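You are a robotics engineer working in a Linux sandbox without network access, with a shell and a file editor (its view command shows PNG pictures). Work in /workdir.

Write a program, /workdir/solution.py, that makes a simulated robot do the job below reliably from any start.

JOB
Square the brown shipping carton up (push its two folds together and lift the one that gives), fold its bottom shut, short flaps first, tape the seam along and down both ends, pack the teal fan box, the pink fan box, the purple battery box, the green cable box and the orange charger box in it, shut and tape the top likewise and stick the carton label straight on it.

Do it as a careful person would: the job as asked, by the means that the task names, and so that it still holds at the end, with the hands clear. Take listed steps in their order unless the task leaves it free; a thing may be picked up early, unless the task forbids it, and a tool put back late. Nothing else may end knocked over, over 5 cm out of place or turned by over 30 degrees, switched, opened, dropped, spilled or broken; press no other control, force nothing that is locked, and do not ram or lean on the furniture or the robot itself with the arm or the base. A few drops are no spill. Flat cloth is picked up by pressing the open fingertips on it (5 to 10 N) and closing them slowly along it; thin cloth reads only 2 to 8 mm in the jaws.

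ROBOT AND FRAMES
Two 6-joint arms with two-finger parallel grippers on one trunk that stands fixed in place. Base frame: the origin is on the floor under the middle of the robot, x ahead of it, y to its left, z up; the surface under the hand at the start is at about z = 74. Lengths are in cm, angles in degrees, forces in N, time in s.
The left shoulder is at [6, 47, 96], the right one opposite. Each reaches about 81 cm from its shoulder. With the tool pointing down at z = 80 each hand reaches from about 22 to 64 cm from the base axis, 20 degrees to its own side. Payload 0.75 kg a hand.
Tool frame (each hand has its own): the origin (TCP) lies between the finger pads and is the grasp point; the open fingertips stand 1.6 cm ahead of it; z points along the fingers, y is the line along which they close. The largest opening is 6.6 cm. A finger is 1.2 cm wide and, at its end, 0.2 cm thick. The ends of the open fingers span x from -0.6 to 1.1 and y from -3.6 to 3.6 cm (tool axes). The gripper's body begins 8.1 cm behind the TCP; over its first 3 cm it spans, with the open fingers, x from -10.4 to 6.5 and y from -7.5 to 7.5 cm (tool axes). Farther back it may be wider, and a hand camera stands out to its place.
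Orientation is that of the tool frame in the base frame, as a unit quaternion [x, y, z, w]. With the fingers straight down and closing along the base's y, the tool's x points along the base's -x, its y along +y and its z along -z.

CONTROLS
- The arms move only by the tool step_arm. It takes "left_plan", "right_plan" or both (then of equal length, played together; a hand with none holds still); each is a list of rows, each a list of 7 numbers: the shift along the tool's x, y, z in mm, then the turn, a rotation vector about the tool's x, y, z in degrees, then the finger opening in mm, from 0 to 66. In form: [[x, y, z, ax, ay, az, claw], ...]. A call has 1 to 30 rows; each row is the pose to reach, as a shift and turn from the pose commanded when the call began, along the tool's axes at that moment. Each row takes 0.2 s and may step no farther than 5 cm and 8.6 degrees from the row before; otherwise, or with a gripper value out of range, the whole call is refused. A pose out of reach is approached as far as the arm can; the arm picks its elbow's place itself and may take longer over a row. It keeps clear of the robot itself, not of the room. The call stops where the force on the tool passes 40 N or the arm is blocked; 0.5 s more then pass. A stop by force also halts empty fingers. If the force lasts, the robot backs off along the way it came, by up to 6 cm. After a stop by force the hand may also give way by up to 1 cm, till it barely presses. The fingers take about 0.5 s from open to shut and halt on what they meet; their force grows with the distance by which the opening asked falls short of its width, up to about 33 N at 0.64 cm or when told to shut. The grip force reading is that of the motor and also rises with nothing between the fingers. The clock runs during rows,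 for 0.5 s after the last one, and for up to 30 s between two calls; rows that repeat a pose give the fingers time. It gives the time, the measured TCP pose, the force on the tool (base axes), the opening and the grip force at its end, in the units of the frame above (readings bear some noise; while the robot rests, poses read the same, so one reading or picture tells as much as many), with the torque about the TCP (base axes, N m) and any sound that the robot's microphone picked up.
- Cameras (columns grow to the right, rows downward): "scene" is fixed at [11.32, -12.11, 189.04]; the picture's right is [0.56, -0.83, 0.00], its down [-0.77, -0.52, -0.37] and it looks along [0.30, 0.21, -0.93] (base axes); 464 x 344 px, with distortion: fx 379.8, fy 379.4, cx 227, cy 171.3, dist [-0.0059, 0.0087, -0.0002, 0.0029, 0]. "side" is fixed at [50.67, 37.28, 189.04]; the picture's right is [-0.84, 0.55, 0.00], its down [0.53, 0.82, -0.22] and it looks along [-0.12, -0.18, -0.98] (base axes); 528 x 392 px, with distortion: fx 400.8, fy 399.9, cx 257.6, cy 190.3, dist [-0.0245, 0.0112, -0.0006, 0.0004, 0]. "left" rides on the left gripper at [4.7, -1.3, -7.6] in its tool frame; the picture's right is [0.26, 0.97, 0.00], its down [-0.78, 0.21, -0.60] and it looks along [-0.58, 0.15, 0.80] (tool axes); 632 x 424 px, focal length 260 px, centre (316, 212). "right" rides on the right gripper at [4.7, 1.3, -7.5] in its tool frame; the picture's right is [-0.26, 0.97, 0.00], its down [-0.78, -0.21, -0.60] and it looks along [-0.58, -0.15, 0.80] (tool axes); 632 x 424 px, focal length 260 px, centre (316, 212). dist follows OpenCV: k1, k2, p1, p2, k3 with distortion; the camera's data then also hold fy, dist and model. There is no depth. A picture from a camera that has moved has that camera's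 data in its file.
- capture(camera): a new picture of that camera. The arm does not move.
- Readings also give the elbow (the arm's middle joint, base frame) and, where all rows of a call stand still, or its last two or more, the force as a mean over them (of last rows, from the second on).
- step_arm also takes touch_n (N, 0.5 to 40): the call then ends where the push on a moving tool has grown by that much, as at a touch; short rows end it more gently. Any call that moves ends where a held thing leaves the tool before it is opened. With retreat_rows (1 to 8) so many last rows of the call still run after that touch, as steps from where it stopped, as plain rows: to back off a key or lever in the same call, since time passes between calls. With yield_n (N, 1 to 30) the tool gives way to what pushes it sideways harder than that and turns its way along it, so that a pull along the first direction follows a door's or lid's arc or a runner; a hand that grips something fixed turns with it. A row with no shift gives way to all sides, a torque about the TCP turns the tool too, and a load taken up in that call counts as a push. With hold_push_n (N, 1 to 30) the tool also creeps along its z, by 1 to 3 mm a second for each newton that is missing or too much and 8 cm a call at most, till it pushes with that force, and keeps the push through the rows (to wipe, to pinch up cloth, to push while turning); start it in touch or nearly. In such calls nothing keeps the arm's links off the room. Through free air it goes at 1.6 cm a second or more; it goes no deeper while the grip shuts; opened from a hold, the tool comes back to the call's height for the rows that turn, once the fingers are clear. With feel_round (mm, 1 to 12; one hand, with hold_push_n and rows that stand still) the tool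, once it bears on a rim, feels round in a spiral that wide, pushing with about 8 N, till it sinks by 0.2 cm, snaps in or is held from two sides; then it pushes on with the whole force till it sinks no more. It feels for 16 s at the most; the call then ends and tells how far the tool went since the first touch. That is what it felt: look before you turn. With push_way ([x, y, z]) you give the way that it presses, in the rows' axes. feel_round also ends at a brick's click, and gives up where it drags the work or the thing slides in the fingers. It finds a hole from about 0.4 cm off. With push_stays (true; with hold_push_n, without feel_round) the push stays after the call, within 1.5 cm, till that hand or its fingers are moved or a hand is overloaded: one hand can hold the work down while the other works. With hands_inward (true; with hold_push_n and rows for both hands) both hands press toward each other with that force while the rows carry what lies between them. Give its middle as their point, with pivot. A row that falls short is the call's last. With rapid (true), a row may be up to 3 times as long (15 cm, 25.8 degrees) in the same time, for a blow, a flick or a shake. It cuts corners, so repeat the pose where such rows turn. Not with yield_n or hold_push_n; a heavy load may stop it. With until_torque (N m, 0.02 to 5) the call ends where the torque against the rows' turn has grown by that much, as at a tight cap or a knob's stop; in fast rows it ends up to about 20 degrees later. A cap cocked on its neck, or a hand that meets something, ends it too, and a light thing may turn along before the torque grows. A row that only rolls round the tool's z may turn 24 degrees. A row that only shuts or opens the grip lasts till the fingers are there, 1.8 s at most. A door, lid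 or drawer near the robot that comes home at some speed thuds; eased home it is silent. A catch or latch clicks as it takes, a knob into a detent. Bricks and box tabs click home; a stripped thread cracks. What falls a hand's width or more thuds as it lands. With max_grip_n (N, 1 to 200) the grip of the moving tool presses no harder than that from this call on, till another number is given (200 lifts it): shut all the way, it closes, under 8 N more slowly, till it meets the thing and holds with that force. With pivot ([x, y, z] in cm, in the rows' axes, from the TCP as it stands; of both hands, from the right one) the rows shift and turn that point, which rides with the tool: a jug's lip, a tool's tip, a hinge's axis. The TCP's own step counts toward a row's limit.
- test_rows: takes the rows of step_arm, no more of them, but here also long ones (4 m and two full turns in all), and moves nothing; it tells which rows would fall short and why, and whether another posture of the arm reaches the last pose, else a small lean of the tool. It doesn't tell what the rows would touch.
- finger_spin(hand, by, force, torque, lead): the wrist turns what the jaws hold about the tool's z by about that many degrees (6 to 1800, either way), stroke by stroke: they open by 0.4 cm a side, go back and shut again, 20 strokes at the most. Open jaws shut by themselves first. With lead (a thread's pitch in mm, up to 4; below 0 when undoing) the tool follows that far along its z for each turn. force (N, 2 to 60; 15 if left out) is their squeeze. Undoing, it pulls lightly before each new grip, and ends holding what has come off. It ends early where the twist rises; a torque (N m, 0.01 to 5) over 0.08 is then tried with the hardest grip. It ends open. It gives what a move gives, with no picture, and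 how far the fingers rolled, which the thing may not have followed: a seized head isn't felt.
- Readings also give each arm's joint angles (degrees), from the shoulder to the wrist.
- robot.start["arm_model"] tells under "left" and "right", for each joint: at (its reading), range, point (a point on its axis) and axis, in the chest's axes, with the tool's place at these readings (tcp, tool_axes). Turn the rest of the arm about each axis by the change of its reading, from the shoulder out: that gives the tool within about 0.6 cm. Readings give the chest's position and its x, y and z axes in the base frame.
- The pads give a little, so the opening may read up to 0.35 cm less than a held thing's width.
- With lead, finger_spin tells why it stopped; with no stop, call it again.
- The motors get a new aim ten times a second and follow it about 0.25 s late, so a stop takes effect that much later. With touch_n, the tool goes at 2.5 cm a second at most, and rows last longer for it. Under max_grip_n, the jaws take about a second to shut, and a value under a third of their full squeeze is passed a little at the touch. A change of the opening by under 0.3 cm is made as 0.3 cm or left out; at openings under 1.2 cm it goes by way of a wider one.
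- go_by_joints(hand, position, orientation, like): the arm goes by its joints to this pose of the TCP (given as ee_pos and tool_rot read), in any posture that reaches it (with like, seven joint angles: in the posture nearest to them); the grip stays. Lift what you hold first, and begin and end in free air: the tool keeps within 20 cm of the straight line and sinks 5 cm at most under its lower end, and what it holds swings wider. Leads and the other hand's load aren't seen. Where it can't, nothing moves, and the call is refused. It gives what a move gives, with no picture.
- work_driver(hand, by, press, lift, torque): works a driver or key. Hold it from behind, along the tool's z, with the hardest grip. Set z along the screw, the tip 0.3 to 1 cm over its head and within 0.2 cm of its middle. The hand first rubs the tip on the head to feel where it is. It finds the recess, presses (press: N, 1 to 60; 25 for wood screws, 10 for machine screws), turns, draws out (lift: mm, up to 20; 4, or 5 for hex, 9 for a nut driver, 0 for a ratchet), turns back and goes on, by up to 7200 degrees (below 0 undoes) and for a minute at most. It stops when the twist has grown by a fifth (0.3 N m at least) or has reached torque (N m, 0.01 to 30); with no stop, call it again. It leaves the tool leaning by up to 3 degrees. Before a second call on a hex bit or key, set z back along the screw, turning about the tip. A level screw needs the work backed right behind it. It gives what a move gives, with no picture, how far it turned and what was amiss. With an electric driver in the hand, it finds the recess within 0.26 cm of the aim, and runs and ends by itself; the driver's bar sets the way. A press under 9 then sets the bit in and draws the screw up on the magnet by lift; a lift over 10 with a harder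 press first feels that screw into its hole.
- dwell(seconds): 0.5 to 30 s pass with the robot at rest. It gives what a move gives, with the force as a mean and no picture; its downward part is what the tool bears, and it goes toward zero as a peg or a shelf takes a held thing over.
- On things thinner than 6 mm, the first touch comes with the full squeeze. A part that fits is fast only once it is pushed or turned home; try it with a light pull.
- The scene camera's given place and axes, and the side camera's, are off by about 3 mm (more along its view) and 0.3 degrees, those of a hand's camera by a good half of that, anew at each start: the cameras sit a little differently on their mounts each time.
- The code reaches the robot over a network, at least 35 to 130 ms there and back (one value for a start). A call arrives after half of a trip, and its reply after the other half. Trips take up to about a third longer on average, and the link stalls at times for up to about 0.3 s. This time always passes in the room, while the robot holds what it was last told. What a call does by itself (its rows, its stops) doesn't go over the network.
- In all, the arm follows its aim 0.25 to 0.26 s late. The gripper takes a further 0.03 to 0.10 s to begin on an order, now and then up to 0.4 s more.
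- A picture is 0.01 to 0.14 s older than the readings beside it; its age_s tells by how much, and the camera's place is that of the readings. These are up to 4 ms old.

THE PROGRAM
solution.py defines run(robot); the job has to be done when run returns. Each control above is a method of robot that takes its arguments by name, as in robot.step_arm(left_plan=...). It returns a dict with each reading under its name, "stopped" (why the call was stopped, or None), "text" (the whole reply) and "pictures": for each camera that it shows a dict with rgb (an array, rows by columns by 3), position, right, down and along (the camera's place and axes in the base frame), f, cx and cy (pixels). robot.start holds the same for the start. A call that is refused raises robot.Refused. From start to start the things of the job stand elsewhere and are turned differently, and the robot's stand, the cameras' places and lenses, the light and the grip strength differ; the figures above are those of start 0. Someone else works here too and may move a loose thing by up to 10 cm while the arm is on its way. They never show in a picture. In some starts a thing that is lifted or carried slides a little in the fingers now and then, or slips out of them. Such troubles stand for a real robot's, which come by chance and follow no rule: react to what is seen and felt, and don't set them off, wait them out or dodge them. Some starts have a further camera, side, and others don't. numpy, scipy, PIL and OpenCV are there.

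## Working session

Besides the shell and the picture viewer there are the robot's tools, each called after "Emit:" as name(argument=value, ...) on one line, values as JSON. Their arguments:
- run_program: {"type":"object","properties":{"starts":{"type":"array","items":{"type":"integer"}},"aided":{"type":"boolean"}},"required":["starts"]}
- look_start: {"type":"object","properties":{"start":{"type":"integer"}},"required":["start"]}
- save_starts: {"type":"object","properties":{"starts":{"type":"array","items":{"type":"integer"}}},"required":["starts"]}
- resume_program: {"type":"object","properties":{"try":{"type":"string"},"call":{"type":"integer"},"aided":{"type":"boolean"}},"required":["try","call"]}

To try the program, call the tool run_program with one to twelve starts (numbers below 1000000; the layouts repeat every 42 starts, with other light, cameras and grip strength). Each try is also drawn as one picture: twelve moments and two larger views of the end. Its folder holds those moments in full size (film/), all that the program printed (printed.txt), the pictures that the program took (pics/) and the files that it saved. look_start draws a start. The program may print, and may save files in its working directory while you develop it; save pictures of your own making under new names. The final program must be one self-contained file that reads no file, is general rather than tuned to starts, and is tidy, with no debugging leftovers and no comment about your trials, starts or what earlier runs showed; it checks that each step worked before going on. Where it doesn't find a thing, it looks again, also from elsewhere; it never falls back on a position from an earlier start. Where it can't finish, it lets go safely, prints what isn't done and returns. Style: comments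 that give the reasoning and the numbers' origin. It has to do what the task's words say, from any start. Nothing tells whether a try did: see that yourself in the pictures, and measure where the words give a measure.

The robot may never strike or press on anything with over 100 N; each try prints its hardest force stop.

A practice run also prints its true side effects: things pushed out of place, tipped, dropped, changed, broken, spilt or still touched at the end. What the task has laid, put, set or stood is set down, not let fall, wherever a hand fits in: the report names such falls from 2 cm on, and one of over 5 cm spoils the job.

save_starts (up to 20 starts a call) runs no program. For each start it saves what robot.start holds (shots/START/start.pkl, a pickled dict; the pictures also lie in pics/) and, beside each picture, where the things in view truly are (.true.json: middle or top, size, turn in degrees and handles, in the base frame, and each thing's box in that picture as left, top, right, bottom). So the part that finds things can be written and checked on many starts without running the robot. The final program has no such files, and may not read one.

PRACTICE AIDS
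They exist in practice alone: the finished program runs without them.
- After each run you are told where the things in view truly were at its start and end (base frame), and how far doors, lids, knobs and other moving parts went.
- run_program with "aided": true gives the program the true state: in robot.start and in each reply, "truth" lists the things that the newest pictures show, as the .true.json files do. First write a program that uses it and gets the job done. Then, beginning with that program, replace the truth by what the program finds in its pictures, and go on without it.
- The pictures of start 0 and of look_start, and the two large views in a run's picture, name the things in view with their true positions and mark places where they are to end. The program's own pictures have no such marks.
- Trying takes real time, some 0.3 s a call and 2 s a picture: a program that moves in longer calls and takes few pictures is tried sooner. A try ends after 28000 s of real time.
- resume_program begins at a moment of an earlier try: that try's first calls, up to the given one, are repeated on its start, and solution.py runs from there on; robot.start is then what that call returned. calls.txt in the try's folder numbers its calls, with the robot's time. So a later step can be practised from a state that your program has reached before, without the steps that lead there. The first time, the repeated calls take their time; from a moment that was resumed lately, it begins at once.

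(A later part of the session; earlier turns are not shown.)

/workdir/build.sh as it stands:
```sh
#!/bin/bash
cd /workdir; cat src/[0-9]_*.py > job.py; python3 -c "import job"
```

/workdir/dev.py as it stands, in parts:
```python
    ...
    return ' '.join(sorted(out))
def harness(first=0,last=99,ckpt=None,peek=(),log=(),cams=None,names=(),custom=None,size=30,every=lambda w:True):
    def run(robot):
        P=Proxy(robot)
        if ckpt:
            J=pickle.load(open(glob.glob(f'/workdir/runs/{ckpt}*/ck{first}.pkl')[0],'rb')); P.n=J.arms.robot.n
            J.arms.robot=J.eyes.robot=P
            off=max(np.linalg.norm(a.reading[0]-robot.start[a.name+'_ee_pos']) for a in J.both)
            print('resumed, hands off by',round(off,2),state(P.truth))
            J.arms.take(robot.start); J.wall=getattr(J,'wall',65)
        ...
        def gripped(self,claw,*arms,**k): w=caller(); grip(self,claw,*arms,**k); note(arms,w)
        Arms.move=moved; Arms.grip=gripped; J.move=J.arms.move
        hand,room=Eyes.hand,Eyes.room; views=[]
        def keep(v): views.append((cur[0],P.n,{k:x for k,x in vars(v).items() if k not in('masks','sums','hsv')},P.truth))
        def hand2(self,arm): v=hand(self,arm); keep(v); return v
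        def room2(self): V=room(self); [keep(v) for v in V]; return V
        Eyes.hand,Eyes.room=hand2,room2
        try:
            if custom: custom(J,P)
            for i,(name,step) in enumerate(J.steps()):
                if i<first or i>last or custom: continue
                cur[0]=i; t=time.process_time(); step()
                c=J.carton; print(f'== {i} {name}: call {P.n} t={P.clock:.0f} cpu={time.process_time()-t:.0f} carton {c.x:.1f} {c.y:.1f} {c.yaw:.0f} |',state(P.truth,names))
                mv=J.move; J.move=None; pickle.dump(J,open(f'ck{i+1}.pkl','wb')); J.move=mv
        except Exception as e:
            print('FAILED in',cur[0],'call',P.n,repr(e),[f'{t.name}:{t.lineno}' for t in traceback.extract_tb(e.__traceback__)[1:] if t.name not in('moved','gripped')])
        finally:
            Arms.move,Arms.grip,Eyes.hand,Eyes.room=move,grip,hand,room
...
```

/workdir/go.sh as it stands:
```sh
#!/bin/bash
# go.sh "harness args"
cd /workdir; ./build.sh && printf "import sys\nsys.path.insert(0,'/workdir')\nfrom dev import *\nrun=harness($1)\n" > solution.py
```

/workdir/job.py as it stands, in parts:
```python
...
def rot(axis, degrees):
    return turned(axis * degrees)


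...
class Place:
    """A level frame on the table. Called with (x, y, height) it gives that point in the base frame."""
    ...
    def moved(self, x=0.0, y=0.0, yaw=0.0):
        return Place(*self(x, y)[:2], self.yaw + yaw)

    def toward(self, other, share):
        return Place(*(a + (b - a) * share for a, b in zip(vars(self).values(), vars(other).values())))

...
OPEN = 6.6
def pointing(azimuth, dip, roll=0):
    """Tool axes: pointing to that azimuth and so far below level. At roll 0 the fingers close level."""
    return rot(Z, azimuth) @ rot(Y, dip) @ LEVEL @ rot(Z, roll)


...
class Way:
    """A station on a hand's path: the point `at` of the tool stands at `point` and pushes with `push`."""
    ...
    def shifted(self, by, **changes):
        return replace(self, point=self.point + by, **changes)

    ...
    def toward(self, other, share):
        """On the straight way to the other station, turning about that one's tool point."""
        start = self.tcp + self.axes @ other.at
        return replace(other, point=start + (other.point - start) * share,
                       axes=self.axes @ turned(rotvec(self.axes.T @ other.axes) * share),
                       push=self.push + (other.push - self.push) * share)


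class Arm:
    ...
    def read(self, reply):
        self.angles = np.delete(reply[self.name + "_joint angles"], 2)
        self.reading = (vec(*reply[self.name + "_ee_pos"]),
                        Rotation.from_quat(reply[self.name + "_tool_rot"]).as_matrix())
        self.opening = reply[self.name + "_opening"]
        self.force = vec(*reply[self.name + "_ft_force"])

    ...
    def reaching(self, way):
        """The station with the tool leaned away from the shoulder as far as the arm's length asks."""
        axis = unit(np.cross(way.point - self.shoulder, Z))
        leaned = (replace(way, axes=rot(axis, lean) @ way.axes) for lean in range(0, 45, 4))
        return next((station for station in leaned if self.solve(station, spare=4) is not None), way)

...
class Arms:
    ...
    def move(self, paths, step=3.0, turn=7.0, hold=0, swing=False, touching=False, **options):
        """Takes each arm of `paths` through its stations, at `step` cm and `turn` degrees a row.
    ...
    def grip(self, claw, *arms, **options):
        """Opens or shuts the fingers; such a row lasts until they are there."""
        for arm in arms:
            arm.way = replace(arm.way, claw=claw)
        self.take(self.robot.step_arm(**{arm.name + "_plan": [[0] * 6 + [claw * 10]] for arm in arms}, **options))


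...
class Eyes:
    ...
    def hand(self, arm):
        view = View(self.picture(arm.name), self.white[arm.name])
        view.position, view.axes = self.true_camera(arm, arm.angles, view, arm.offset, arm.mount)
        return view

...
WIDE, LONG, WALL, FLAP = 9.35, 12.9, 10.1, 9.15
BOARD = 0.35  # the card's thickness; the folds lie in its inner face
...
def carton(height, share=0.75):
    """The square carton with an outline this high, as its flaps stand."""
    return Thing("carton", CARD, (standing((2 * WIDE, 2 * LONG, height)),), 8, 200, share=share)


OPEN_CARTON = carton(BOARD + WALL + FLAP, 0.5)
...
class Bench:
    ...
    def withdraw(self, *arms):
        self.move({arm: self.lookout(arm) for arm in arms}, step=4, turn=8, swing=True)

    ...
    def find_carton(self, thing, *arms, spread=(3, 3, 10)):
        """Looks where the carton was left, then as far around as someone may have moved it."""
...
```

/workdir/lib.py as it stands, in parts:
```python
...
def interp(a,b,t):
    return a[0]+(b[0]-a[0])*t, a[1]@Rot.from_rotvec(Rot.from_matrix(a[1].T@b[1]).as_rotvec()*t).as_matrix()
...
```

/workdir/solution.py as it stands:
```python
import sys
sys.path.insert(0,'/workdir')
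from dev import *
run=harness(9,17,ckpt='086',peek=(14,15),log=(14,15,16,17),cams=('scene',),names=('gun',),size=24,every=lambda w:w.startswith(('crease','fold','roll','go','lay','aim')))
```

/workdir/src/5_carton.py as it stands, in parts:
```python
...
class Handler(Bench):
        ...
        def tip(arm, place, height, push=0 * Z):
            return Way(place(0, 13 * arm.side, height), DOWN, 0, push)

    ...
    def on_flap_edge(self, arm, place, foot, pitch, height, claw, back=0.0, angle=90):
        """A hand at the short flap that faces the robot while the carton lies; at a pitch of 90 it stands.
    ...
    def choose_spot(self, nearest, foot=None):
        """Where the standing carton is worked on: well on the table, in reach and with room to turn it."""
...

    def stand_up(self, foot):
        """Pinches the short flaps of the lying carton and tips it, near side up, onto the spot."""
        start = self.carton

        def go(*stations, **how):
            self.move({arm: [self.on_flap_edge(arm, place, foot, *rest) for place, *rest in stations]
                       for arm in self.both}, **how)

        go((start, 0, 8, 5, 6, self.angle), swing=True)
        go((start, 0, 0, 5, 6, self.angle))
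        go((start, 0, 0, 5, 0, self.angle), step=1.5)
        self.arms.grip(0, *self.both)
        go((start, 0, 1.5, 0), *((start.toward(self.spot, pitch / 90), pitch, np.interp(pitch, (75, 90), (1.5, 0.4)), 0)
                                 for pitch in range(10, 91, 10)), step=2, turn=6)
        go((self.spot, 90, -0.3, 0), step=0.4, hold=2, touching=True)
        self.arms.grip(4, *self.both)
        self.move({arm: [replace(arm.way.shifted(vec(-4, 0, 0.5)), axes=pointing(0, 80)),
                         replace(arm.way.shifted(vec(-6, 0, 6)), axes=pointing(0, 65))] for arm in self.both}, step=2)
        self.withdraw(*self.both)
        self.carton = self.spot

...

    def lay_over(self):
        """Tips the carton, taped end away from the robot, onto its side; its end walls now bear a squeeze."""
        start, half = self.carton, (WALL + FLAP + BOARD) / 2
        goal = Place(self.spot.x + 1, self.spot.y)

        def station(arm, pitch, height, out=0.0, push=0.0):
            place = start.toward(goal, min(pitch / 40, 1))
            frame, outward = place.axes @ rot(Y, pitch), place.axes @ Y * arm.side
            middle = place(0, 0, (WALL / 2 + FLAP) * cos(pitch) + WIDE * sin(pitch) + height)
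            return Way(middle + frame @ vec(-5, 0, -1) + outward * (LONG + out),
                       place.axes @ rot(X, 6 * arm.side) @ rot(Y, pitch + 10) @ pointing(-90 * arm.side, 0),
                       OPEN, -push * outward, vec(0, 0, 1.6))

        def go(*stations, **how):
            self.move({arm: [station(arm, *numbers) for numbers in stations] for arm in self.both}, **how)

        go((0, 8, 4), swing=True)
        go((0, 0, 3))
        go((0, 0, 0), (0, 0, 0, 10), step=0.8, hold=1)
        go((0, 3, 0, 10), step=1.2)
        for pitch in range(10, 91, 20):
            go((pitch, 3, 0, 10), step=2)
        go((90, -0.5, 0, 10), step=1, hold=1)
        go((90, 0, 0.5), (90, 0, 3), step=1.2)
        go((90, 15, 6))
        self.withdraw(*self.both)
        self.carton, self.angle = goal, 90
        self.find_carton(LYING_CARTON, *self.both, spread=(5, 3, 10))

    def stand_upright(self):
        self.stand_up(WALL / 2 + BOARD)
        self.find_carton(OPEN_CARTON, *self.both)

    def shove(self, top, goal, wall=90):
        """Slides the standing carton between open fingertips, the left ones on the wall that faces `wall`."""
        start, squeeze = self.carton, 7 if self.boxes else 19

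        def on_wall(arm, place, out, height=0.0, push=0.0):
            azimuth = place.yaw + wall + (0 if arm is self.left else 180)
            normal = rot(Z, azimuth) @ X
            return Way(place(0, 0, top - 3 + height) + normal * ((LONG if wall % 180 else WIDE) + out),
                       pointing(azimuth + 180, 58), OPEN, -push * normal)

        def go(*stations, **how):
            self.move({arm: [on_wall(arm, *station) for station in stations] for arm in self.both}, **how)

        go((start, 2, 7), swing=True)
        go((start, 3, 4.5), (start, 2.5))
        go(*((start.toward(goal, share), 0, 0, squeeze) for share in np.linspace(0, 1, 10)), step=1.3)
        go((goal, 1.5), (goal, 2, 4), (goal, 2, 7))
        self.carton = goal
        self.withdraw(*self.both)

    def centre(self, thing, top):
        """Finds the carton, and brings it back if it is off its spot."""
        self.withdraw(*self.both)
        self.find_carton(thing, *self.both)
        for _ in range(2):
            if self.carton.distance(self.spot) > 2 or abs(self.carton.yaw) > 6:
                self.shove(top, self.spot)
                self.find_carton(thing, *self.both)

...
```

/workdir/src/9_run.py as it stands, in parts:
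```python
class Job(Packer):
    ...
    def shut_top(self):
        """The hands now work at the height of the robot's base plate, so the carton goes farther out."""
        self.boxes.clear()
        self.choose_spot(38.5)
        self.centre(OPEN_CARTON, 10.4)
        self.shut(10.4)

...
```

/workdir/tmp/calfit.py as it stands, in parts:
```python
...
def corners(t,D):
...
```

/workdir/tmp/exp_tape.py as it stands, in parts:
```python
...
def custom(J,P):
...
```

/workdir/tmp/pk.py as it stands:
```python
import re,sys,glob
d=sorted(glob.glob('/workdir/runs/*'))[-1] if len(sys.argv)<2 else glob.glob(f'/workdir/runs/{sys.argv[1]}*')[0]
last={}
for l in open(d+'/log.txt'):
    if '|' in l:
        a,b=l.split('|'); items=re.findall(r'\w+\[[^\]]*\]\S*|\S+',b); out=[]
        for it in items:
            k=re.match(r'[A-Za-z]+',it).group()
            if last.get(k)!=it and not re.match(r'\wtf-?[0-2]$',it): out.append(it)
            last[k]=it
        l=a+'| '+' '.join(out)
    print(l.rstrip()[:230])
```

```bash
cd /workdir; python3 - <<'E'
s=open('src/5_carton.py').read()
a=s.index("    def shove"); b=s.index("    def centre")
s=s[:a]+'''    def shove(self, top, goal, wall=90):
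        """Moves the standing carton between open fingertips, the left ones on the wall that faces `wall`.

        Empty, it is lifted a little, or it would catch on the table and tip. Packed, it is too heavy for the
        fingertips' friction: it slides, and the hands stand toward opposite corners to turn it.
        """
        start = self.carton
        squeeze, lift, aside = (11, 1.0, 0) if self.boxes else (18, 0, 3 * np.clip((goal.yaw - start.yaw) / 20, -1, 1))

        def on_wall(arm, place, out, height=0.0, push=0.0):
            azimuth = place.yaw + wall + (0 if arm is self.left else 180)
            normal, along, _ = rot(Z, azimuth).T
            return Way(place(0, 0, top - 3 + height) + normal * ((LONG if wall % 180 else WIDE) + out) - along * aside,
                       pointing(azimuth + 180, 58), OPEN, -push * normal)

        def go(*stations, **how):
            self.move({arm: [on_wall(arm, *station) for station in stations] for arm in self.both}, **how)

        go((start, 2, 7), swing=True)
        go((start, 3, 4.5), (start, 2.5))
        go((start, 0), (start, 0, 0, squeeze), *((start.toward(goal, k / 9), 0, lift, squeeze) for k in range(10)),
           (goal, 0, -0.3 * lift, squeeze), (goal, 0, -0.3 * lift, 2), step=1.3)
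        go((goal, 1.5), (goal, 2, 4), (goal, 2, 7))
        self.carton = goal
        self.withdraw(*self.both)

'''+s[b:]
s=s.replace('''        start, half = self.carton, (WALL + FLAP + BOARD) / 2
        goal =''','''        self.choose_spot(38.5, WALL / 2 + BOARD)
        start = self.carton
        goal =''')
s=s.replace('''        self.stand_up(WALL / 2 + BOARD)
        self.find_carton(OPEN_CARTON, *self.both)
''','''        self.stand_up(WALL / 2 + BOARD)
        self.centre(OPEN_CARTON, 10.4)
''')
s=s.replace('''        go((0, 3, 0, 10), step=1.2)
        for pitch in range(10, 91, 20):
            go((pitch, 3, 0, 10), step=2)
''','''        go((0, 3, 0, 10), step=1.2)
        go(*((pitch, 3, 0, 10) for pitch in range(10, 91, 20)), step=2)
''')
s=s.replace("rot(Y, pitch + 10)","rot(Y, 0.87 * pitch + 10)")
open('src/5_carton.py','w').write(s)
s=open('src/9_run.py').read()
s=s.replace('''        self.choose_spot(38.5)
''','')
open('src/9_run.py','w').write(s)
s=open('dev.py').read()
s=s.replace("custom=None,size","custom=None,pre=None,size").replace("            if custom: custom(J,P)\n","            if pre: pre(J)\n            if custom: custom(J,P)\n")
open('dev.py','w').write(s)
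E
./go.sh "9,17,ckpt='086',pre=lambda J:(J.choose_spot(38.5),J.centre(OPEN_CARTON,10.4)),peek=(14,15),log=(9,14,15,16,17),cams=('scene',),names=('gun',),size=24,every=lambda w:w.startswith(('crease','fold','roll','go','lay','aim'))"
```

```text
(no output)
```

Emit:
resume_program(try="086_start13", call=247, aided=true)

```text
start 13: the program ran to its end; ended at 607 s after 170 calls; force stops 0; side effects: set carton left top is still touched; set carton right top is still touched; picture: runs/107_start13/film.png
truly, at the start (base frame, cm): brown shipping carton middle [31.7, 21.4, 74.2], turned -85.0 degrees; teal fan box middle [54.3, 35.9, 77.3], turned 176.0 degrees; brown shipping carton inside top [27.3, 21.0, 83.3], turned -85.0 degrees; pink fan box middle [52.5, 50.7, 77.3], turned -108.0 degrees; purple battery box middle [24.6, 47.3, 75.2], turned 79.0 degrees; green cable box middle [35.6, 38.8, 75.2], turned -166.0 degrees; orange charger box middle [32.9, 48.0, 75.7], turned -128.0 degrees; carton label middle [59.6, -34.6, 81.5], turned -96.0 degrees; brown shipping carton back wall middle [33.1, 3.4, 75.2], turned to 178.0 degrees (shut 90.0, open 0.0); brown shipping carton back bottom flap middle [23.5, 2.7, 75.2], turned to 0.0 degrees (shut 90.0, open 0.0); brown shipping carton right wall middle [33.4, -0.1, 74.5], turned to 2.0 degrees (shut 90.0, open 0.0); brown shipping carton right bottom flap middle [24.2, -0.8, 74.5], turned to -0.0 degrees (shut 90.0, open 0.0); brown shipping carton back top flap middle [42.7, 4.2, 75.2], turned to 0.0 degrees (shut 90.0, open 0.0); brown shipping carton right top flap middle [42.6, 0.7, 74.5], turned to -0.0 degrees (shut 90.0, open 0.0); brown shipping carton front bottom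 flap middle [22.1, 20.6, 74.2], turned to 0.0 degrees (shut 90.0, open 0.0); brown shipping carton left wall middle [31.4, 24.9, 74.9], turned to 2.0 degrees (shut 90.0, open 0.0)
truly, at the end (base frame, cm): brown shipping carton middle [22.6, 4.6, 79.2], turned 87.0 degrees; teal fan box middle [37.8, 4.3, 78.0], turned 87.0 degrees; brown shipping carton inside top [31.7, 4.1, 74.8], turned 87.0 degrees; pink fan box middle [25.8, 5.1, 78.0], turned 87.0 degrees; purple battery box middle [36.2, 3.5, 82.5], turned 175.0 degrees; green cable box middle [26.4, 4.2, 82.5], turned -3.0 degrees; orange charger box middle [32.2, 10.7, 76.4], turned -91.0 degrees; carton label middle [59.6, -34.6, 81.5], turned -96.0 degrees; brown shipping carton right top flap middle [32.4, 12.6, 82.7], turned to 105.6 degrees (shut 90.0, open 0.0); brown shipping carton right wall middle [32.5, 17.0, 79.2], turned to 88.1 degrees (shut 90.0, open 0.0); brown shipping carton left top flap middle [31.2, -3.8, 83.4], turned to 97.1 degrees (shut 90.0, open 0.0); brown shipping carton left wall middle [31.0, -8.3, 79.2], turned to 88.1 degrees (shut 90.0, open 0.0); brown shipping carton right bottom flap middle [32.4, 12.5, 74.5], turned to 89.7 degrees (shut 90.0, open 0.0); brown shipping carton front top flap middle [22.5, 4.6, 88.9], turned to -1.0 degrees (shut 90.0, open 0.0); brown shipping carton back top flap middle [41.0, 4.1, 88.9], turned to -1.2 degrees (shut 90.0, open 0.0); brown shipping carton back wall middle [40.9, 4.1, 79.2], turned to 91.9 degrees (shut 90.0, open 0.0)
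truly, parts that move: brown shipping carton back wall turns from 90 (shut) to 0 (open) degrees: 178 at the start, 91.9 to 178 on the way, 91.9 at the end; brown shipping carton back bottom flap turns from 90 (shut) to 0 (open) degrees: 0 at the start, 0 to 90.1 on the way, 90 at the end; brown shipping carton right wall turns from 90 (shut) to 0 (open) degrees: 2 at the start, 2 to 88.1 on the way, 88.1 at the end; brown shipping carton right bottom flap turns from 90 (shut) to 0 (open) degrees: -0 at the start, -0 to 89.9 on the way, 89.7 at the end; brown shipping carton back top flap turns from 90 (shut) to 0 (open) degrees: 0 at the start, -1.3 to 0 on the way, -1.2 at the end; brown shipping carton right top flap turns from 90 (shut) to 0 (open) degrees: -0 at the start, -0 to 105.6 on the way, 105.6 at the end; brown shipping carton front bottom flap turns from 90 (shut) to 0 (open) degrees: 0 at the start, 0 to 90.1 on the way, 90 at the end; brown shipping carton left wall turns from 90 (shut) to 0 (open) degrees: 2 at the start, 2 to 88.1 on the way, 88.1 at the end
```

```bash
cd /workdir; python3 tmp/pk.py | grep -v "'heard': 'rip\|^approach\|^grip" | cut -c1-180 | head -120
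```

```text
resumed, hands off by 1.57 C[22.9 2.2 79.2]86/90 btf-1 ftf1 ltf1 rtf1
roomiest Place(x=np.float64(38.5), y=np.float64(4.0), yaw=0.0) 0.0
#256 go:1144 L e[0.1 0.1 -0.0] F[1 0 2] o6.6 R e[0.1 0.1 0.0] F[1 0 2] o6.6 | C[22.9 2.2 79.2]86/90
#257 go:1144 L e[-0.0 0.1 -0.3] F[1 -0 2] o6.6 R e[0.0 -0.2 -0.1] F[-1 -1 1] o6.6 | gun[39.4 -28.6 76.9]10/0 roller[52.1 -26.4 69.3]11
#258 go:1144 L e[-0.3 -0.1 -0.1] F[0 1 1] o6.6 R e[-0.5 0.0 -0.3] F[-2 -1 2] o6.6 | C[23.2 4.4 79.2]87/90
#259 go:1144 L e[-0.0 0.1 -0.2] F[1 -1 -2] o6.6 R e[-0.1 -0.2 -0.5] F[-0 0 -2] o6.6 |
#265 go:1144 L e[-0.0 0.0 -0.2] F[1 1 2] o6.6 R e[-0.1 -0.0 -0.0] F[0 0 2] o6.6 |
#266 go:1144 L e[0.2 -0.0 0.0] F[2 -1 1] o6.6 R e[0.0 -0.0 -0.1] F[0 -1 1] o6.6 |
#267 go:1144 L e[-0.5 0.0 -0.4] F[-2 2 1] o6.6 R e[-0.4 0.1 -0.2] F[-2 -2 2] o6.6 | C[23.1 4.4 79.2]87/90
#268 go:1144 L e[-0.4 0.1 -0.4] F[-0 0 -3] o6.6 R e[-0.1 -0.1 -0.4] F[0 0 -3] o6.6 |
== 9 packing the teal box: call 294 t=449 cpu=0 carton 32.4 4.3 -2 |
== 10 packing the pink box: call 314 t=481 cpu=0 carton 32.4 4.3 -2 |
== 11 packing the purple box: call 334 t=509 cpu=0 carton 32.4 4.2 -2 |
== 12 packing the green box: call 354 t=537 cpu=0 carton 32.4 4.2 -2 |
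== 13 packing the orange box: call 374 t=564 cpu=0 carton 32.4 4.2 -2 | C[22.8 4.6 79.2]88/90
#381 go:1144 L e[0.2 -0.0 -0.2] F[1 0 1] o6.6 R e[0.4 0.0 -0.0] F[1 0 2] o6.6 |
#383 go:1144 L e[0.1 0.1 -0.0] F[1 1 2] o6.6 R e[0.1 -0.1 -0.0] F[-0 0 1] o6.6 |
#385 go:1144 L e[-0.1 0.2 -0.2] F[-0 3 1] o6.6 R e[-0.9 0.2 -0.2] F[-3 -2 2] o6.6 | C[22.7 4.7 79.2]87/90
#387 go:1144 L e[-0.3 0.1 -0.4] F[-0 -1 -3] o6.6 R e[-0.6 0.1 -0.4] F[0 0 -4] o6.6 |
#394 go:1144 L e[0.0 0.1 -0.3] F[1 1 2] o6.6 R e[0.2 -0.0 0.0] F[0 1 2] o6.6 |
#396 go:1144 L e[-0.0 -0.1 -0.1] F[1 -0 2] o6.6 R e[0.1 0.0 -0.1] F[2 0 2] o6.6 |
#398 go:1144 L e[-0.2 0.0 -0.4] F[-1 3 1] o6.6 R e[-0.6 0.1 -0.4] F[-2 -2 2] o6.6 | C[22.6 4.6 79.2]87/90
#400 go:1144 L e[-0.1 0.1 -0.2] F[-0 -0 -2] o6.6 R e[-0.3 -0.2 -0.6] F[0 1 -3] o6.6 |
#407 crease_short_flaps:1195 L e[-0.0 0.0 -0.2] F[1 -1 2] o0.0 R e[-0.0 0.2 0.2] F[1 0 2] o0.0 |
#409 crease_short_flaps:1196 L e[0.2 -0.4 0.4] F[0 -2 8] o0.0 R e[0.0 0.1 0.3] F[1 2 5] o0.0 | ltf105 rtf106
#412 crease_short_flaps:1199 L e[-0.0 0.1 -0.4] F[0 -0 -2] o0.0 R e[-0.1 0.0 -0.5] F[1 2 -3] o0.0 | ltf61 rtf61
#414 fold_long_flaps:1223 L e[-0.0 -0.1 -0.0] F[2 -1 1] o0.0 R e[0.3 -0.1 0.3] F[2 3 -1] o6.6 |
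#416 fold_long_flaps:1224 L e[0.1 -0.0 0.0] F[0 0 1] o0.0 R e[-0.3 -0.0 -0.2] F[-1 -3 2] o6.6 |
   ! 417 {'right hand out of reach, approached as far as the arm can': "row 6 (row 6: the arm would meet the robot's body; short by 1.2 cm and"}
#418 fold_long_flaps:1226 L e[0.0 0.0 0.0] F[-2 -2 13] o0.0 R e[0.0 0.0 0.0] F[-1 -2 6] o6.6 | ltf97 rtf106
FAILED in 14 call 418 Trouble('the arm was stopped: right hand out of reach, approached as far as the arm can') ['shut_top:1539', 'shut:1533', 'fold_long_flaps:1226', 'move:298']
```

```bash
cd /workdir; cat > tmp/exp_shove.py <<'E'
import sys; sys.path.insert(0,'/workdir')
from dev import *
def custom(self,P):
    start=self.carton; goal=Place(38.5,4); top=10.4; wall=90
    def on_wall(arm, place, out, height=0.0, push=0.0):
        azimuth = place.yaw + wall + (0 if arm is self.left else 180)
        normal, along, _ = rot(Z, azimuth).T
        return Way(place(0, 0, top - 3 + height) + normal * ((LONG if wall % 180 else WIDE) + out), pointing(azimuth + 180, 58), OPEN, -push * normal)
    def go(*stations, **how):
        self.move({arm: [on_wall(arm, *station) for station in stations] for arm in self.both}, **how)
    go((start, 2, 7), swing=True)
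    go((start, 3, 4.5), (start, 2.5))
    go((start, 0), (start, 0, 0, 11),step=1.3)
    go((start, 0, 1, 11),step=1.3)
    go((start, 0, 2, 11),step=1.3)
    for k in (.3,.6,1): go((start.toward(goal,k), 0, 2, 11),step=1.3)
    go((goal,0,0,11)); go((goal,2))
run=harness(9,9,ckpt='086',custom=custom,peek=(9,),cams=('scene','left'),size=22)
E
cp tmp/exp_shove.py solution.py
```

```text
(no output)
```

Emit:
resume_program(try="086_start13", call=247, aided=true)

```text
start 13: the program ran to its end; ended at 408 s after 32 calls; force stops 0; side effects: none; picture: runs/108_start13/film.png
truly, at the start (base frame, cm): brown shipping carton middle [31.7, 21.4, 74.2], turned -85.0 degrees; teal fan box middle [54.3, 35.9, 77.3], turned 176.0 degrees; brown shipping carton inside top [27.3, 21.0, 83.3], turned -85.0 degrees; pink fan box middle [52.5, 50.7, 77.3], turned -108.0 degrees; purple battery box middle [24.6, 47.3, 75.2], turned 79.0 degrees; green cable box middle [35.6, 38.8, 75.2], turned -166.0 degrees; orange charger box middle [32.9, 48.0, 75.7], turned -128.0 degrees; carton label middle [59.6, -34.6, 81.5], turned -96.0 degrees; brown shipping carton back wall middle [33.1, 3.4, 75.2], turned to 178.0 degrees (shut 90.0, open 0.0); brown shipping carton back bottom flap middle [23.5, 2.7, 75.2], turned to 0.0 degrees (shut 90.0, open 0.0); brown shipping carton right wall middle [33.4, -0.1, 74.5], turned to 2.0 degrees (shut 90.0, open 0.0); brown shipping carton right bottom flap middle [24.2, -0.8, 74.5], turned to -0.0 degrees (shut 90.0, open 0.0); brown shipping carton back top flap middle [42.7, 4.2, 75.2], turned to 0.0 degrees (shut 90.0, open 0.0); brown shipping carton right top flap middle [42.6, 0.7, 74.5], turned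 to -0.0 degrees (shut 90.0, open 0.0); brown shipping carton front bottom flap middle [22.1, 20.6, 74.2], turned to 0.0 degrees (shut 90.0, open 0.0); brown shipping carton left wall middle [31.4, 24.9, 74.9], turned to 2.0 degrees (shut 90.0, open 0.0)
truly, at the end (base frame, cm): brown shipping carton middle [24.4, 4.6, 79.2], turned 89.0 degrees; teal fan box middle [54.6, 35.8, 77.3], turned 177.0 degrees; brown shipping carton inside top [33.5, 4.3, 74.8], turned 89.0 degrees; pink fan box middle [52.5, 50.7, 77.3], turned -108.0 degrees; purple battery box middle [24.6, 47.3, 75.2], turned 79.0 degrees; green cable box middle [35.6, 38.8, 75.2], turned -166.0 degrees; orange charger box middle [32.9, 48.0, 75.7], turned -128.0 degrees; carton label middle [59.6, -34.6, 81.5], turned -96.0 degrees; brown shipping carton right wall middle [33.9, 17.3, 79.2], turned to 88.1 degrees (shut 90.0, open 0.0); brown shipping carton left wall middle [33.3, -8.1, 79.2], turned to 88.1 degrees (shut 90.0, open 0.0); brown shipping carton right top flap middle [33.8, 17.2, 88.5], turned to 1.4 degrees (shut 90.0, open 0.0); brown shipping carton left top flap middle [33.3, -7.9, 88.5], turned to 1.4 degrees (shut 90.0, open 0.0); brown shipping carton right bottom flap middle [33.9, 12.7, 74.6], turned to 89.8 degrees (shut 90.0, open 0.0); brown shipping carton left bottom flap middle [33.2, -3.5, 74.6], turned to 89.8 degrees (shut 90.0, open 0.0); brown shipping carton back wall middle [42.7, 4.7, 79.2], turned to 91.9 degrees (shut 90.0, open 0.0); brown shipping carton back top flap middle [42.8, 4.7, 88.9], turned to -1.3 degrees (shut 90.0, open 0.0)
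truly, parts that move: brown shipping carton back wall turns from 90 (shut) to 0 (open) degrees: 178 at the start, 91.9 to 178 on the way, 91.9 at the end; brown shipping carton back bottom flap turns from 90 (shut) to 0 (open) degrees: 0 at the start, 0 to 90.1 on the way, 90.1 at the end; brown shipping carton right wall turns from 90 (shut) to 0 (open) degrees: 2 at the start, 2 to 88.1 on the way, 88.1 at the end; brown shipping carton right bottom flap turns from 90 (shut) to 0 (open) degrees: -0 at the start, -0 to 89.9 on the way, 89.8 at the end; brown shipping carton back top flap turns from 90 (shut) to 0 (open) degrees: 0 at the start, -1.3 to 0 on the way, -1.3 at the end; brown shipping carton right top flap turns from 90 (shut) to 0 (open) degrees: -0 at the start, -0 to 1.4 on the way, 1.4 at the end; brown shipping carton front bottom flap turns from 90 (shut) to 0 (open) degrees: 0 at the start, 0 to 0 on the way, 0 at the end; brown shipping carton left wall turns from 90 (shut) to 0 (open) degrees: 2 at the start, 2 to 88.1 on the way, 88.1 at the end
```

```bash
cd /workdir; cat runs/108*/log.txt | cut -c1-180
```

```text
resumed, hands off by 1.57 C[22.9 2.2 79.2]86/90 btf-1 ftf1 ltf1 rtf1
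#253 go:10 L e[-0.0 0.2 -0.3] F[1 0 0] o6.6 R e[0.3 -0.1 0.0] F[1 -1 2] o6.6 | C[23.0 2.3 79.2]86/90 btf-1 ftf1 ltf3 rtf1
#256 go:10 L e[0.0 0.0 -0.0] F[1 -1 2] o6.6 R e[-0.0 0.0 -0.1] F[0 -1 1] o6.6 | C[23.0 2.3 79.2]86/90 ltf1 rtf1
#259 go:10 L e[-0.3 -0.0 0.0] F[-2 13 -2] o6.6 R e[-0.0 0.0 0.2] F[-1 -14 -1] o6.6 | C[23.0 4.2 79.2]88/90 ltf1 rtf1
#262 go:10 L e[-0.2 -0.0 -0.4] F[-0 11 -4] o6.6 R e[-0.2 0.0 -0.3] F[-0 -10 -4] o6.6 | C[23.0 4.2 79.2]88/90 btf-1 ltf1 rtf1
#265 go:10 L e[-0.2 -0.1 -0.3] F[-0 10 -4] o6.6 R e[-0.2 0.0 -0.1] F[-0 -10 -4] o6.6 | C[23.0 4.2 79.2]88/90 btf-1 ltf1 rtf1
#268 go:10 L e[-0.3 -0.1 -0.3] F[-4 13 1] o6.6 R e[-0.1 0.0 0.0] F[-3 -14 1] o6.6 | C[23.2 4.1 79.2]88/90 btf-1 ltf1 rtf1
#271 go:10 L e[-0.2 -0.1 -0.3] F[-4 15 0] o6.6 R e[-0.1 0.1 0.1] F[-4 -14 1] o6.6 | C[23.2 4.1 79.2]88/90 btf-1 ltf1 rtf1
#274 go:10 L e[-0.1 -0.0 -0.3] F[-4 15 0] o6.6 R e[-0.2 0.1 0.0] F[-5 -15 2] o6.5 | C[23.9 4.1 79.3]89/90 btf-1 ltf1 rtf1
#277 go:10 L e[0.3 0.4 -0.3] F[2 13 3] o6.6 R e[0.5 0.6 2.0] F[-4 -20 24] o6.6 | C[24.4 4.6 79.2]89/90 btf-1 ltf1 rtf1
#280 go:10 L e[-0.1 0.0 -0.4] F[4 -4 -3] o6.6 R e[-0.1 0.1 0.4] F[2 2 0] o6.6 | C[24.4 4.6 79.2]89/90 btf-1 ltf1 rtf1
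```

View /workdir/runs/108_start13/peek0.png

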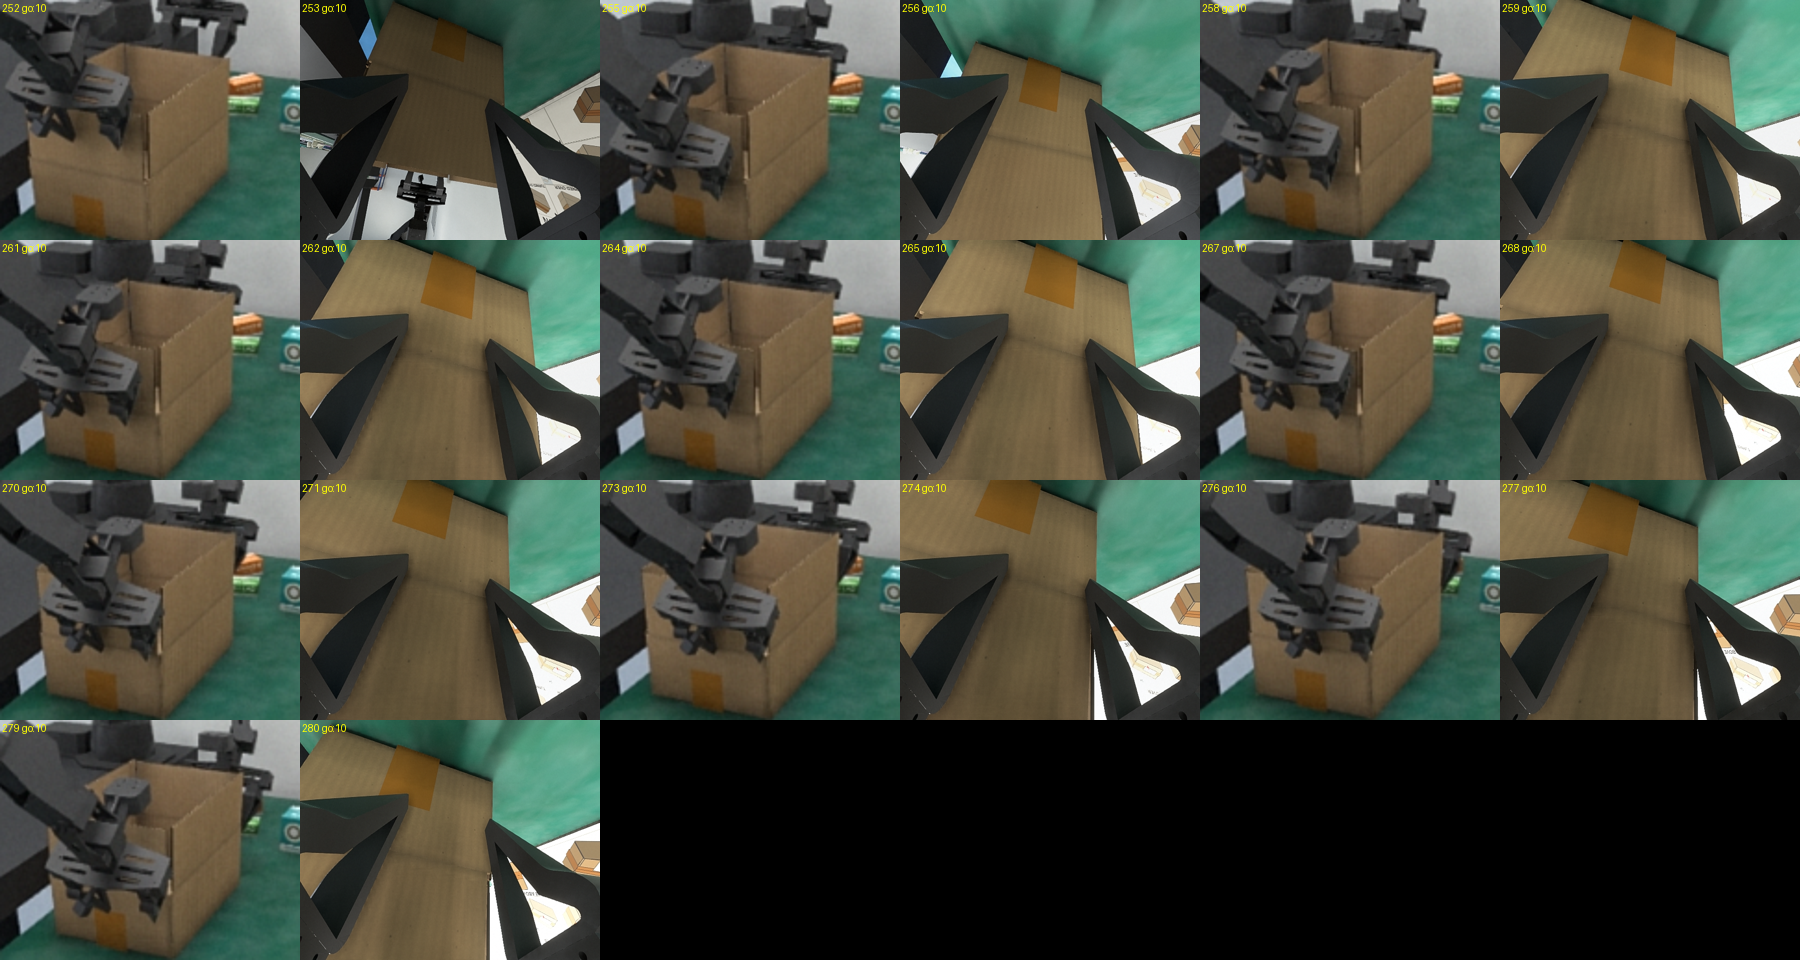

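```bash
cd /workdir; grep -h "roomiest\|== [2-8]" runs/0[6-9]*/log.txt | cut -c1-150 | sed 's/np.float64//g' | tail -50
```

```text
roomiest Place(x=(32.56167412431851), y=(12.171260608326108), yaw=(4.944932063427416)) 0.0
roomiest Place(x=(32.55321705567451), y=(12.176741008544179), yaw=(4.846069573373484)) 0.0
roomiest Place(x=(32.54821673535136), y=(12.174681132686722), yaw=(4.832921933599835)) 0.0
roomiest Place(x=(32.55016452230962), y=(12.172256794538614), yaw=(4.836028124755103)) 0.0
roomiest Place(x=(34.0), y=(4.0), yaw=0.0) 0.0
== 2 standing it bottom up: call 89 t=148 cpu=0 carton 33.8 4.1 -1 | C[24.7 4.1 88.1]-90/90 fbf-1 lbf-1 lw91 rbf-1 rw91
== 3 folding the bottom shut: call 114 t=190 cpu=0 carton 33.8 4.1 -1 | C[20.3 10.7 87.7]-104/86 bbf-14 bw92 fbf78 lbf98 lw88 rbf89 rw88
roomiest Place(x=(32.55016452230962), y=(12.172256794538614), yaw=(4.836028124755103)) 0.0
roomiest Place(x=(34.0), y=(4.0), yaw=0.0) 0.0
== 2 standing it bottom up: call 81 t=148 cpu=0 carton 34.0 4.0 0 | C[24.9 3.9 88.1]-89/90 fbf-1 lbf-1 lw91 rbf-1 rw91
== 3 folding the bottom shut: call 106 t=189 cpu=0 carton 34.0 4.0 0 | C[20.3 8.9 87.7]-104/86 bbf-12 bw92 fbf72 lbf90 ltf-1 lw88 rbf96 rw88
== 3 folding the bottom shut: call 115 t=189 cpu=0 carton 34.0 4.0 0 | C[21.5 16.0 88.1]-107/90 btf-1 bw92 fbf78 lbf90 lw88 rbf89 rw88
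== 3 folding the bottom shut: call 115 t=189 cpu=0 carton 34.0 4.0 0 | C[28.6 3.4 88.7]-64/92 bw92 fbf27 lbf88 lw88 rbf81 rw88
== 3 folding the bottom shut: call 116 t=195 cpu=0 carton 34.0 4.0 0 | C[24.9 3.2 88.1]-75/91 bbf75 btf-13 bw92 fbf54 lbf89 lw88 rbf89 rw88
== 3 folding the bottom shut: call 112 t=187 cpu=0 carton 34.0 4.0 0 | C[24.9 3.8 88.1]-83/90 bbf90 bw92 fbf90 lbf90 lw88 rbf90 rw88
== 4 taping: call 182 t=243 cpu=1 carton 34.2 4.5 6 | C[24.9 3.9 88.1]-83/90 bbf90 bw92 fbf90 gun[39.0 -28.5 76.9]11/0 roller[51.7 -26.0 69.3]11 lbf90
== 5 turning: call 214 t=281 cpu=1 carton 36.1 3.9 2 | C[45.3 4.3 88.1]92/90 bbf90 bw92 fbf90 lbf90 lw88 rbf90 rw88
== 4 taping: call 148 t=246 cpu=1 carton 34.2 4.5 6 | C[25.0 3.9 88.1]-83/90 bbf90 fbf90 lbf90 lw88 rbf90 rw88
== 5 turning: call 175 t=281 cpu=1 carton 37.5 4.0 2 | C[46.6 4.4 88.1]93/90 bbf90 bw92 fbf90 lbf90 lw88 rbf90 rw88
== 6 taping: call 215 t=351 cpu=1 carton 37.5 3.9 2 | C[46.6 4.4 88.1]93/90 bbf90 bw92 fbf90 lbf90 lw88 rbf90 rw88
== 7 laying over: call 240 t=374 cpu=0 carton 35.0 4.0 0 | C[31.4 3.7 74.2]90/0 bw92 lbf90 lw88 rbf90 rw88
== 7 laying over: call 228 t=364 cpu=1 carton 38.1 5.1 58 | C[30.9 -6.4 88.1]-29/90 bbf52 bw92 fbf53 ftf1 lbf89 lw88 rbf89 rw88
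== 4 taping: call 147 t=245 cpu=1 carton 34.2 4.4 6 | C[24.9 3.9 88.1]-83/90 bbf90 fbf90 lbf90 lw88 rbf90 rw88
== 5 turning: call 174 t=280 cpu=1 carton 34.3 3.9 1 | C[43.4 4.4 88.1]93/90 bbf90 bw92 fbf90 lbf90 lw88 rbf90 rw88
== 6 taping: call 214 t=350 cpu=0 carton 34.2 4.2 2 | C[43.3 4.7 88.1]93/90 bbf90 bw92 fbf90 lbf90 lw88 rbf90 rw88
== 7 laying over: call 227 t=371 cpu=0 carton 32.9 3.7 -3 | C[33.1 3.8 74.2]87/0 bbf90 btf1 bw92 lbf90 lw88 rw88
== 8 standing it upright: call 248 t=393 cpu=0 carton 33.7 4.0 -0 | C[24.5 3.9 79.2]90/90 btf-2 ftf-1 gun[39.6 -28.4 76.9]11/0 roller[52.3 -25.9 69.3]
== 4 taping: call 151 t=248 cpu=1 carton 34.2 4.4 6 | C[24.9 3.9 88.1]-83/90 green[35.6 38.8 75.2]-166/0 orange[32.9 48.0 75.7]-128/0 pink[52.5 50.7 7
== 5 turning: call 178 t=283 cpu=1 carton 36.4 4.0 2 | C[45.5 4.4 88.1]92/90 green[35.6 38.8 75.2]-166/0 orange[32.9 48.0 75.7]-128/0 pink[52.5 50.7 7
== 4 taping: call 147 t=244 cpu=1 carton 34.1 4.5 6 | C[24.9 4.0 88.1]-83/90 green[35.6 38.8 75.2]-166/0 orange[32.9 48.0 75.7]-128/0 pink[52.5 50.7 7
== 5 turning: call 174 t=279 cpu=1 carton 32.3 3.8 2 | C[41.4 4.2 88.1]93/90 green[35.6 38.8 75.2]-166/0 orange[32.9 48.0 75.7]-128/0 pink[52.5 50.7 7
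== 6 taping: call 211 t=342 cpu=1 carton 32.4 3.8 2 | C[41.5 4.2 88.1]93/90 green[35.6 38.8 75.2]-166/0 orange[32.9 48.0 75.7]-128/0 pink[52.5 50.7 77
== 7 laying over: call 228 t=366 cpu=0 carton 33.4 3.6 -1 | C[33.5 3.7 74.2]89/0 btf1 green[35.6 38.8 75.2]-166/0 orange[32.9 48.0 75.7]-128/0 pink[52
== 8 standing it upright: call 241 t=388 cpu=0 carton 33.7 4.0 -0 | C[24.6 4.0 79.2]90/90 ftf-1 green[35.6 38.8 75.2]-166/0 gun[39.6 -28.4 76.9]11/0 r
```

```bash
cd /workdir; python3 - <<'E'
s=open('src/5_carton.py').read()
s=s[:s.index("    def shove")]+'''    def twist_to(self, goal, top, wall):
        """Turns the shut carton between open fingertips, the left ones on the wall that faces `wall`.

        They slide on the card, so only their push turns it; packed, it needs them toward opposite corners.
        """
        start = self.carton
        squeeze, aside, dip = (7, 0, 58) if self.boxes else (15, 2.5 * np.clip((goal.yaw - start.yaw) / 20, -1, 1), 68)

        def on_wall(arm, place, out, height=0.0, push=0.0):
            azimuth = place.yaw + wall + (0 if arm is self.left else 180)
            normal, along, _ = rot(Z, azimuth).T
            point = place(0, 0, top - 2.5 + height) + normal * ((LONG if wall % 180 else WIDE) + out) - along * aside
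            return arm.reaching(Way(point, pointing(azimuth + 180, dip), OPEN, -push * normal))

        def go(*stations, **how):
            self.move({arm: [on_wall(arm, *station) for station in stations] for arm in self.both}, **how)

        go((start, 2, 7), swing=True)
        go((start, 2.5, 4.5), (start, 2))
        go(*((start.toward(goal, share), 0, 0, squeeze) for share in np.linspace(0, 1, 10)), step=1.3)
        go((goal, 1.2), (goal, 2, 4), (goal, 2, 7))
        self.carton = goal
        self.withdraw(*self.both)
        self.find_carton(carton(top), *self.both, spread=(3, 3, 15))

    def turn_round(self, top):
        """By 180 degrees in three strokes, so that the other end faces the right hand."""
        for wall, yaw in ((90, 45), (0, 135), (-90, 180)):
            self.twist_to(replace(self.spot, yaw=yaw), top, wall)
        if abs(self.carton.yaw - 180) > 8:
            self.twist_to(replace(self.spot, yaw=180), top, -90)
        self.carton = self.carton.moved(yaw=-180)
'''
a=s.index("    def stand_up"); b=s.index("    def lay_over")
s=s[:a]+'''    def stand_up(self, foot, first=0):
        """Pinches the short flaps of the carton, which lies or stands at the `first` pitch, and stands it on the spot."""
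        start = self.carton

        def go(*stations, **how):
            self.move({arm: [self.on_flap_edge(arm, place, foot, *rest) for place, *rest in stations]
                       for arm in self.both}, **how)

        go((start, first, 8 * cos(first), 5, 6, self.angle), swing=True)
        go((start, first, 0, 5, 6, self.angle))
        go((start, first, 0, 5, 0, self.angle), step=1.5)
        self.arms.grip(0, *self.both)
        go((start, first, 1.5, 0), *((start.toward(self.spot, share), first + share * (90 - first),
                                      np.interp(share, (0.83, 1), (1.5, 0.4)), 0) for share in np.arange(1, 10) / 9),
           step=2, turn=6)
        go((self.spot, 90, -0.3, 0), step=0.4, hold=2, touching=True)
        self.arms.grip(4, *self.both)
        self.move({arm: [replace(arm.way.shifted(vec(-4, 0, 0.5)), axes=pointing(0, 80)),
                         replace(arm.way.shifted(vec(-6, 0, 6)), axes=pointing(0, 65))] for arm in self.both}, step=2)
        self.withdraw(*self.both)
        self.carton, self.angle = self.spot, 90

    def stand_on_head(self):
        self.choose_spot(34, WALL / 2 + FLAP)
        self.stand_up(WALL / 2 + FLAP)
        self.find_carton(carton(WALL + 2 * FLAP, 0.4), *self.both)

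'''+s[b:]
s=s.replace("        self.centre(OPEN_CARTON, 10.4)\n","        self.find_carton(OPEN_CARTON, *self.both)\n")
open('src/5_carton.py','w').write(s)
s=open('src/9_run.py').read()
s=s.replace("        self.centre(OPEN_CARTON, 10.4)\n","        self.withdraw(*self.both)\n        self.find_carton(OPEN_CARTON, *self.both)\n")
open('src/9_run.py','w').write(s)
E
./go.sh "9,17,ckpt='086',pre=lambda J:(J.find_carton(OPEN_CARTON,*J.both),J.choose_spot(38.5),J.stand_up(5.4,90),J.find_carton(OPEN_CARTON,*J.both)),peek=(14,15),log=(9,14,15,16,17),cams=('scene',),names=('gun',),size=24,every=lambda w:w.startswith(('crease','fold','roll','go','lay','aim'))"
```

```text
(no output)
```

Emit:
resume_program(try="086_start13", call=247, aided=true)

```text
start 13: the program ran to its end; ended at 799 s after 299 calls; force stops 0; side effects: set carton back top is still touched; set carton front top is still touched; picture: runs/109_start13/film.png
truly, at the start (base frame, cm): brown shipping carton middle [31.7, 21.4, 74.2], turned -85.0 degrees; teal fan box middle [54.3, 35.9, 77.3], turned 176.0 degrees; brown shipping carton inside top [27.3, 21.0, 83.3], turned -85.0 degrees; pink fan box middle [52.5, 50.7, 77.3], turned -108.0 degrees; purple battery box middle [24.6, 47.3, 75.2], turned 79.0 degrees; green cable box middle [35.6, 38.8, 75.2], turned -166.0 degrees; orange charger box middle [32.9, 48.0, 75.7], turned -128.0 degrees; carton label middle [59.6, -34.6, 81.5], turned -96.0 degrees; brown shipping carton back wall middle [33.1, 3.4, 75.2], turned to 178.0 degrees (shut 90.0, open 0.0); brown shipping carton back bottom flap middle [23.5, 2.7, 75.2], turned to 0.0 degrees (shut 90.0, open 0.0); brown shipping carton right wall middle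 [33.4, -0.1, 74.5], turned to 2.0 degrees (shut 90.0, open 0.0); brown shipping carton right bottom flap middle [24.2, -0.8, 74.5], turned to -0.0 degrees (shut 90.0, open 0.0); brown shipping carton back top flap middle [42.7, 4.2, 75.2], turned to 0.0 degrees (shut 90.0, open 0.0); brown shipping carton right top flap middle [42.6, 0.7, 74.5], turned to -0.0 degrees (shut 90.0, open 0.0); brown shipping carton front bottom flap middle [22.1, 20.6, 74.2], turned to 0.0 degrees (shut 90.0, open 0.0); brown shipping carton left wall middle [31.4, 24.9, 74.9], turned to 2.0 degrees (shut 90.0, open 0.0)
truly, at the end (base frame, cm): brown shipping carton middle [28.2, 4.0, 79.2], turned 93.0 degrees; carton label middle [59.6, -34.6, 81.5], turned -96.0 degrees; brown shipping carton right top flap middle [37.0, 12.9, 83.9], turned to 90.0 degrees (shut 90.0, open 0.0); brown shipping carton right wall middle [36.6, 17.5, 79.2], turned to 88.0 degrees (shut 90.0, open 0.0); brown shipping carton back top flap middle [41.9, 5.4, 84.3], turned to 90.3 degrees (shut 90.0, open 0.0); brown shipping carton front top flap middle [32.8, 4.3, 84.3], turned to 90.3 degrees (shut 90.0, open 0.0); brown shipping carton back wall middle [46.5, 5.6, 79.2], turned to 92.0 degrees (shut 90.0, open 0.0); brown shipping carton left top flap middle [37.7, -3.3, 83.9], turned to 90.0 degrees (shut 90.0, open 0.0); red tape gun middle [39.5, -28.9, 76.9], turned 8.0 degrees; brown shipping carton left wall middle [38.1, -7.8, 79.2], turned to 88.0 degrees (shut 90.0, open 0.0); carton leaflet middle [69.8, 4.7, 87.3], turned -91.0 degrees; label feeder middle [62.2, -34.9, 77.7], turned -96.0 degrees
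truly, parts that move: brown shipping carton back wall turns from 90 (shut) to 0 (open) degrees: 178 at the start, 91.9 to 178 on the way, 92 at the end; brown shipping carton back bottom flap turns from 90 (shut) to 0 (open) degrees: 0 at the start, 0 to 90.1 on the way, 90 at the end; brown shipping carton right wall turns from 90 (shut) to 0 (open) degrees: 2 at the start, 2 to 88.1 on the way, 88 at the end; brown shipping carton right bottom flap turns from 90 (shut) to 0 (open) degrees: -0 at the start, -0 to 89.9 on the way, 89.8 at the end; brown shipping carton back top flap turns from 90 (shut) to 0 (open) degrees: 0 at the start, -1.4 to 90.3 on the way, 90.3 at the end; brown shipping carton right top flap turns from 90 (shut) to 0 (open) degrees: -0 at the start, -0.9 to 105.8 on the way, 90 at the end; brown shipping carton front bottom flap turns from 90 (shut) to 0 (open) degrees: 0 at the start, 0 to 90.1 on the way, 90 at the end; brown shipping carton left wall turns from 90 (shut) to 0 (open) degrees: 2 at the start, 2 to 88.1 on the way, 88 at the end
```

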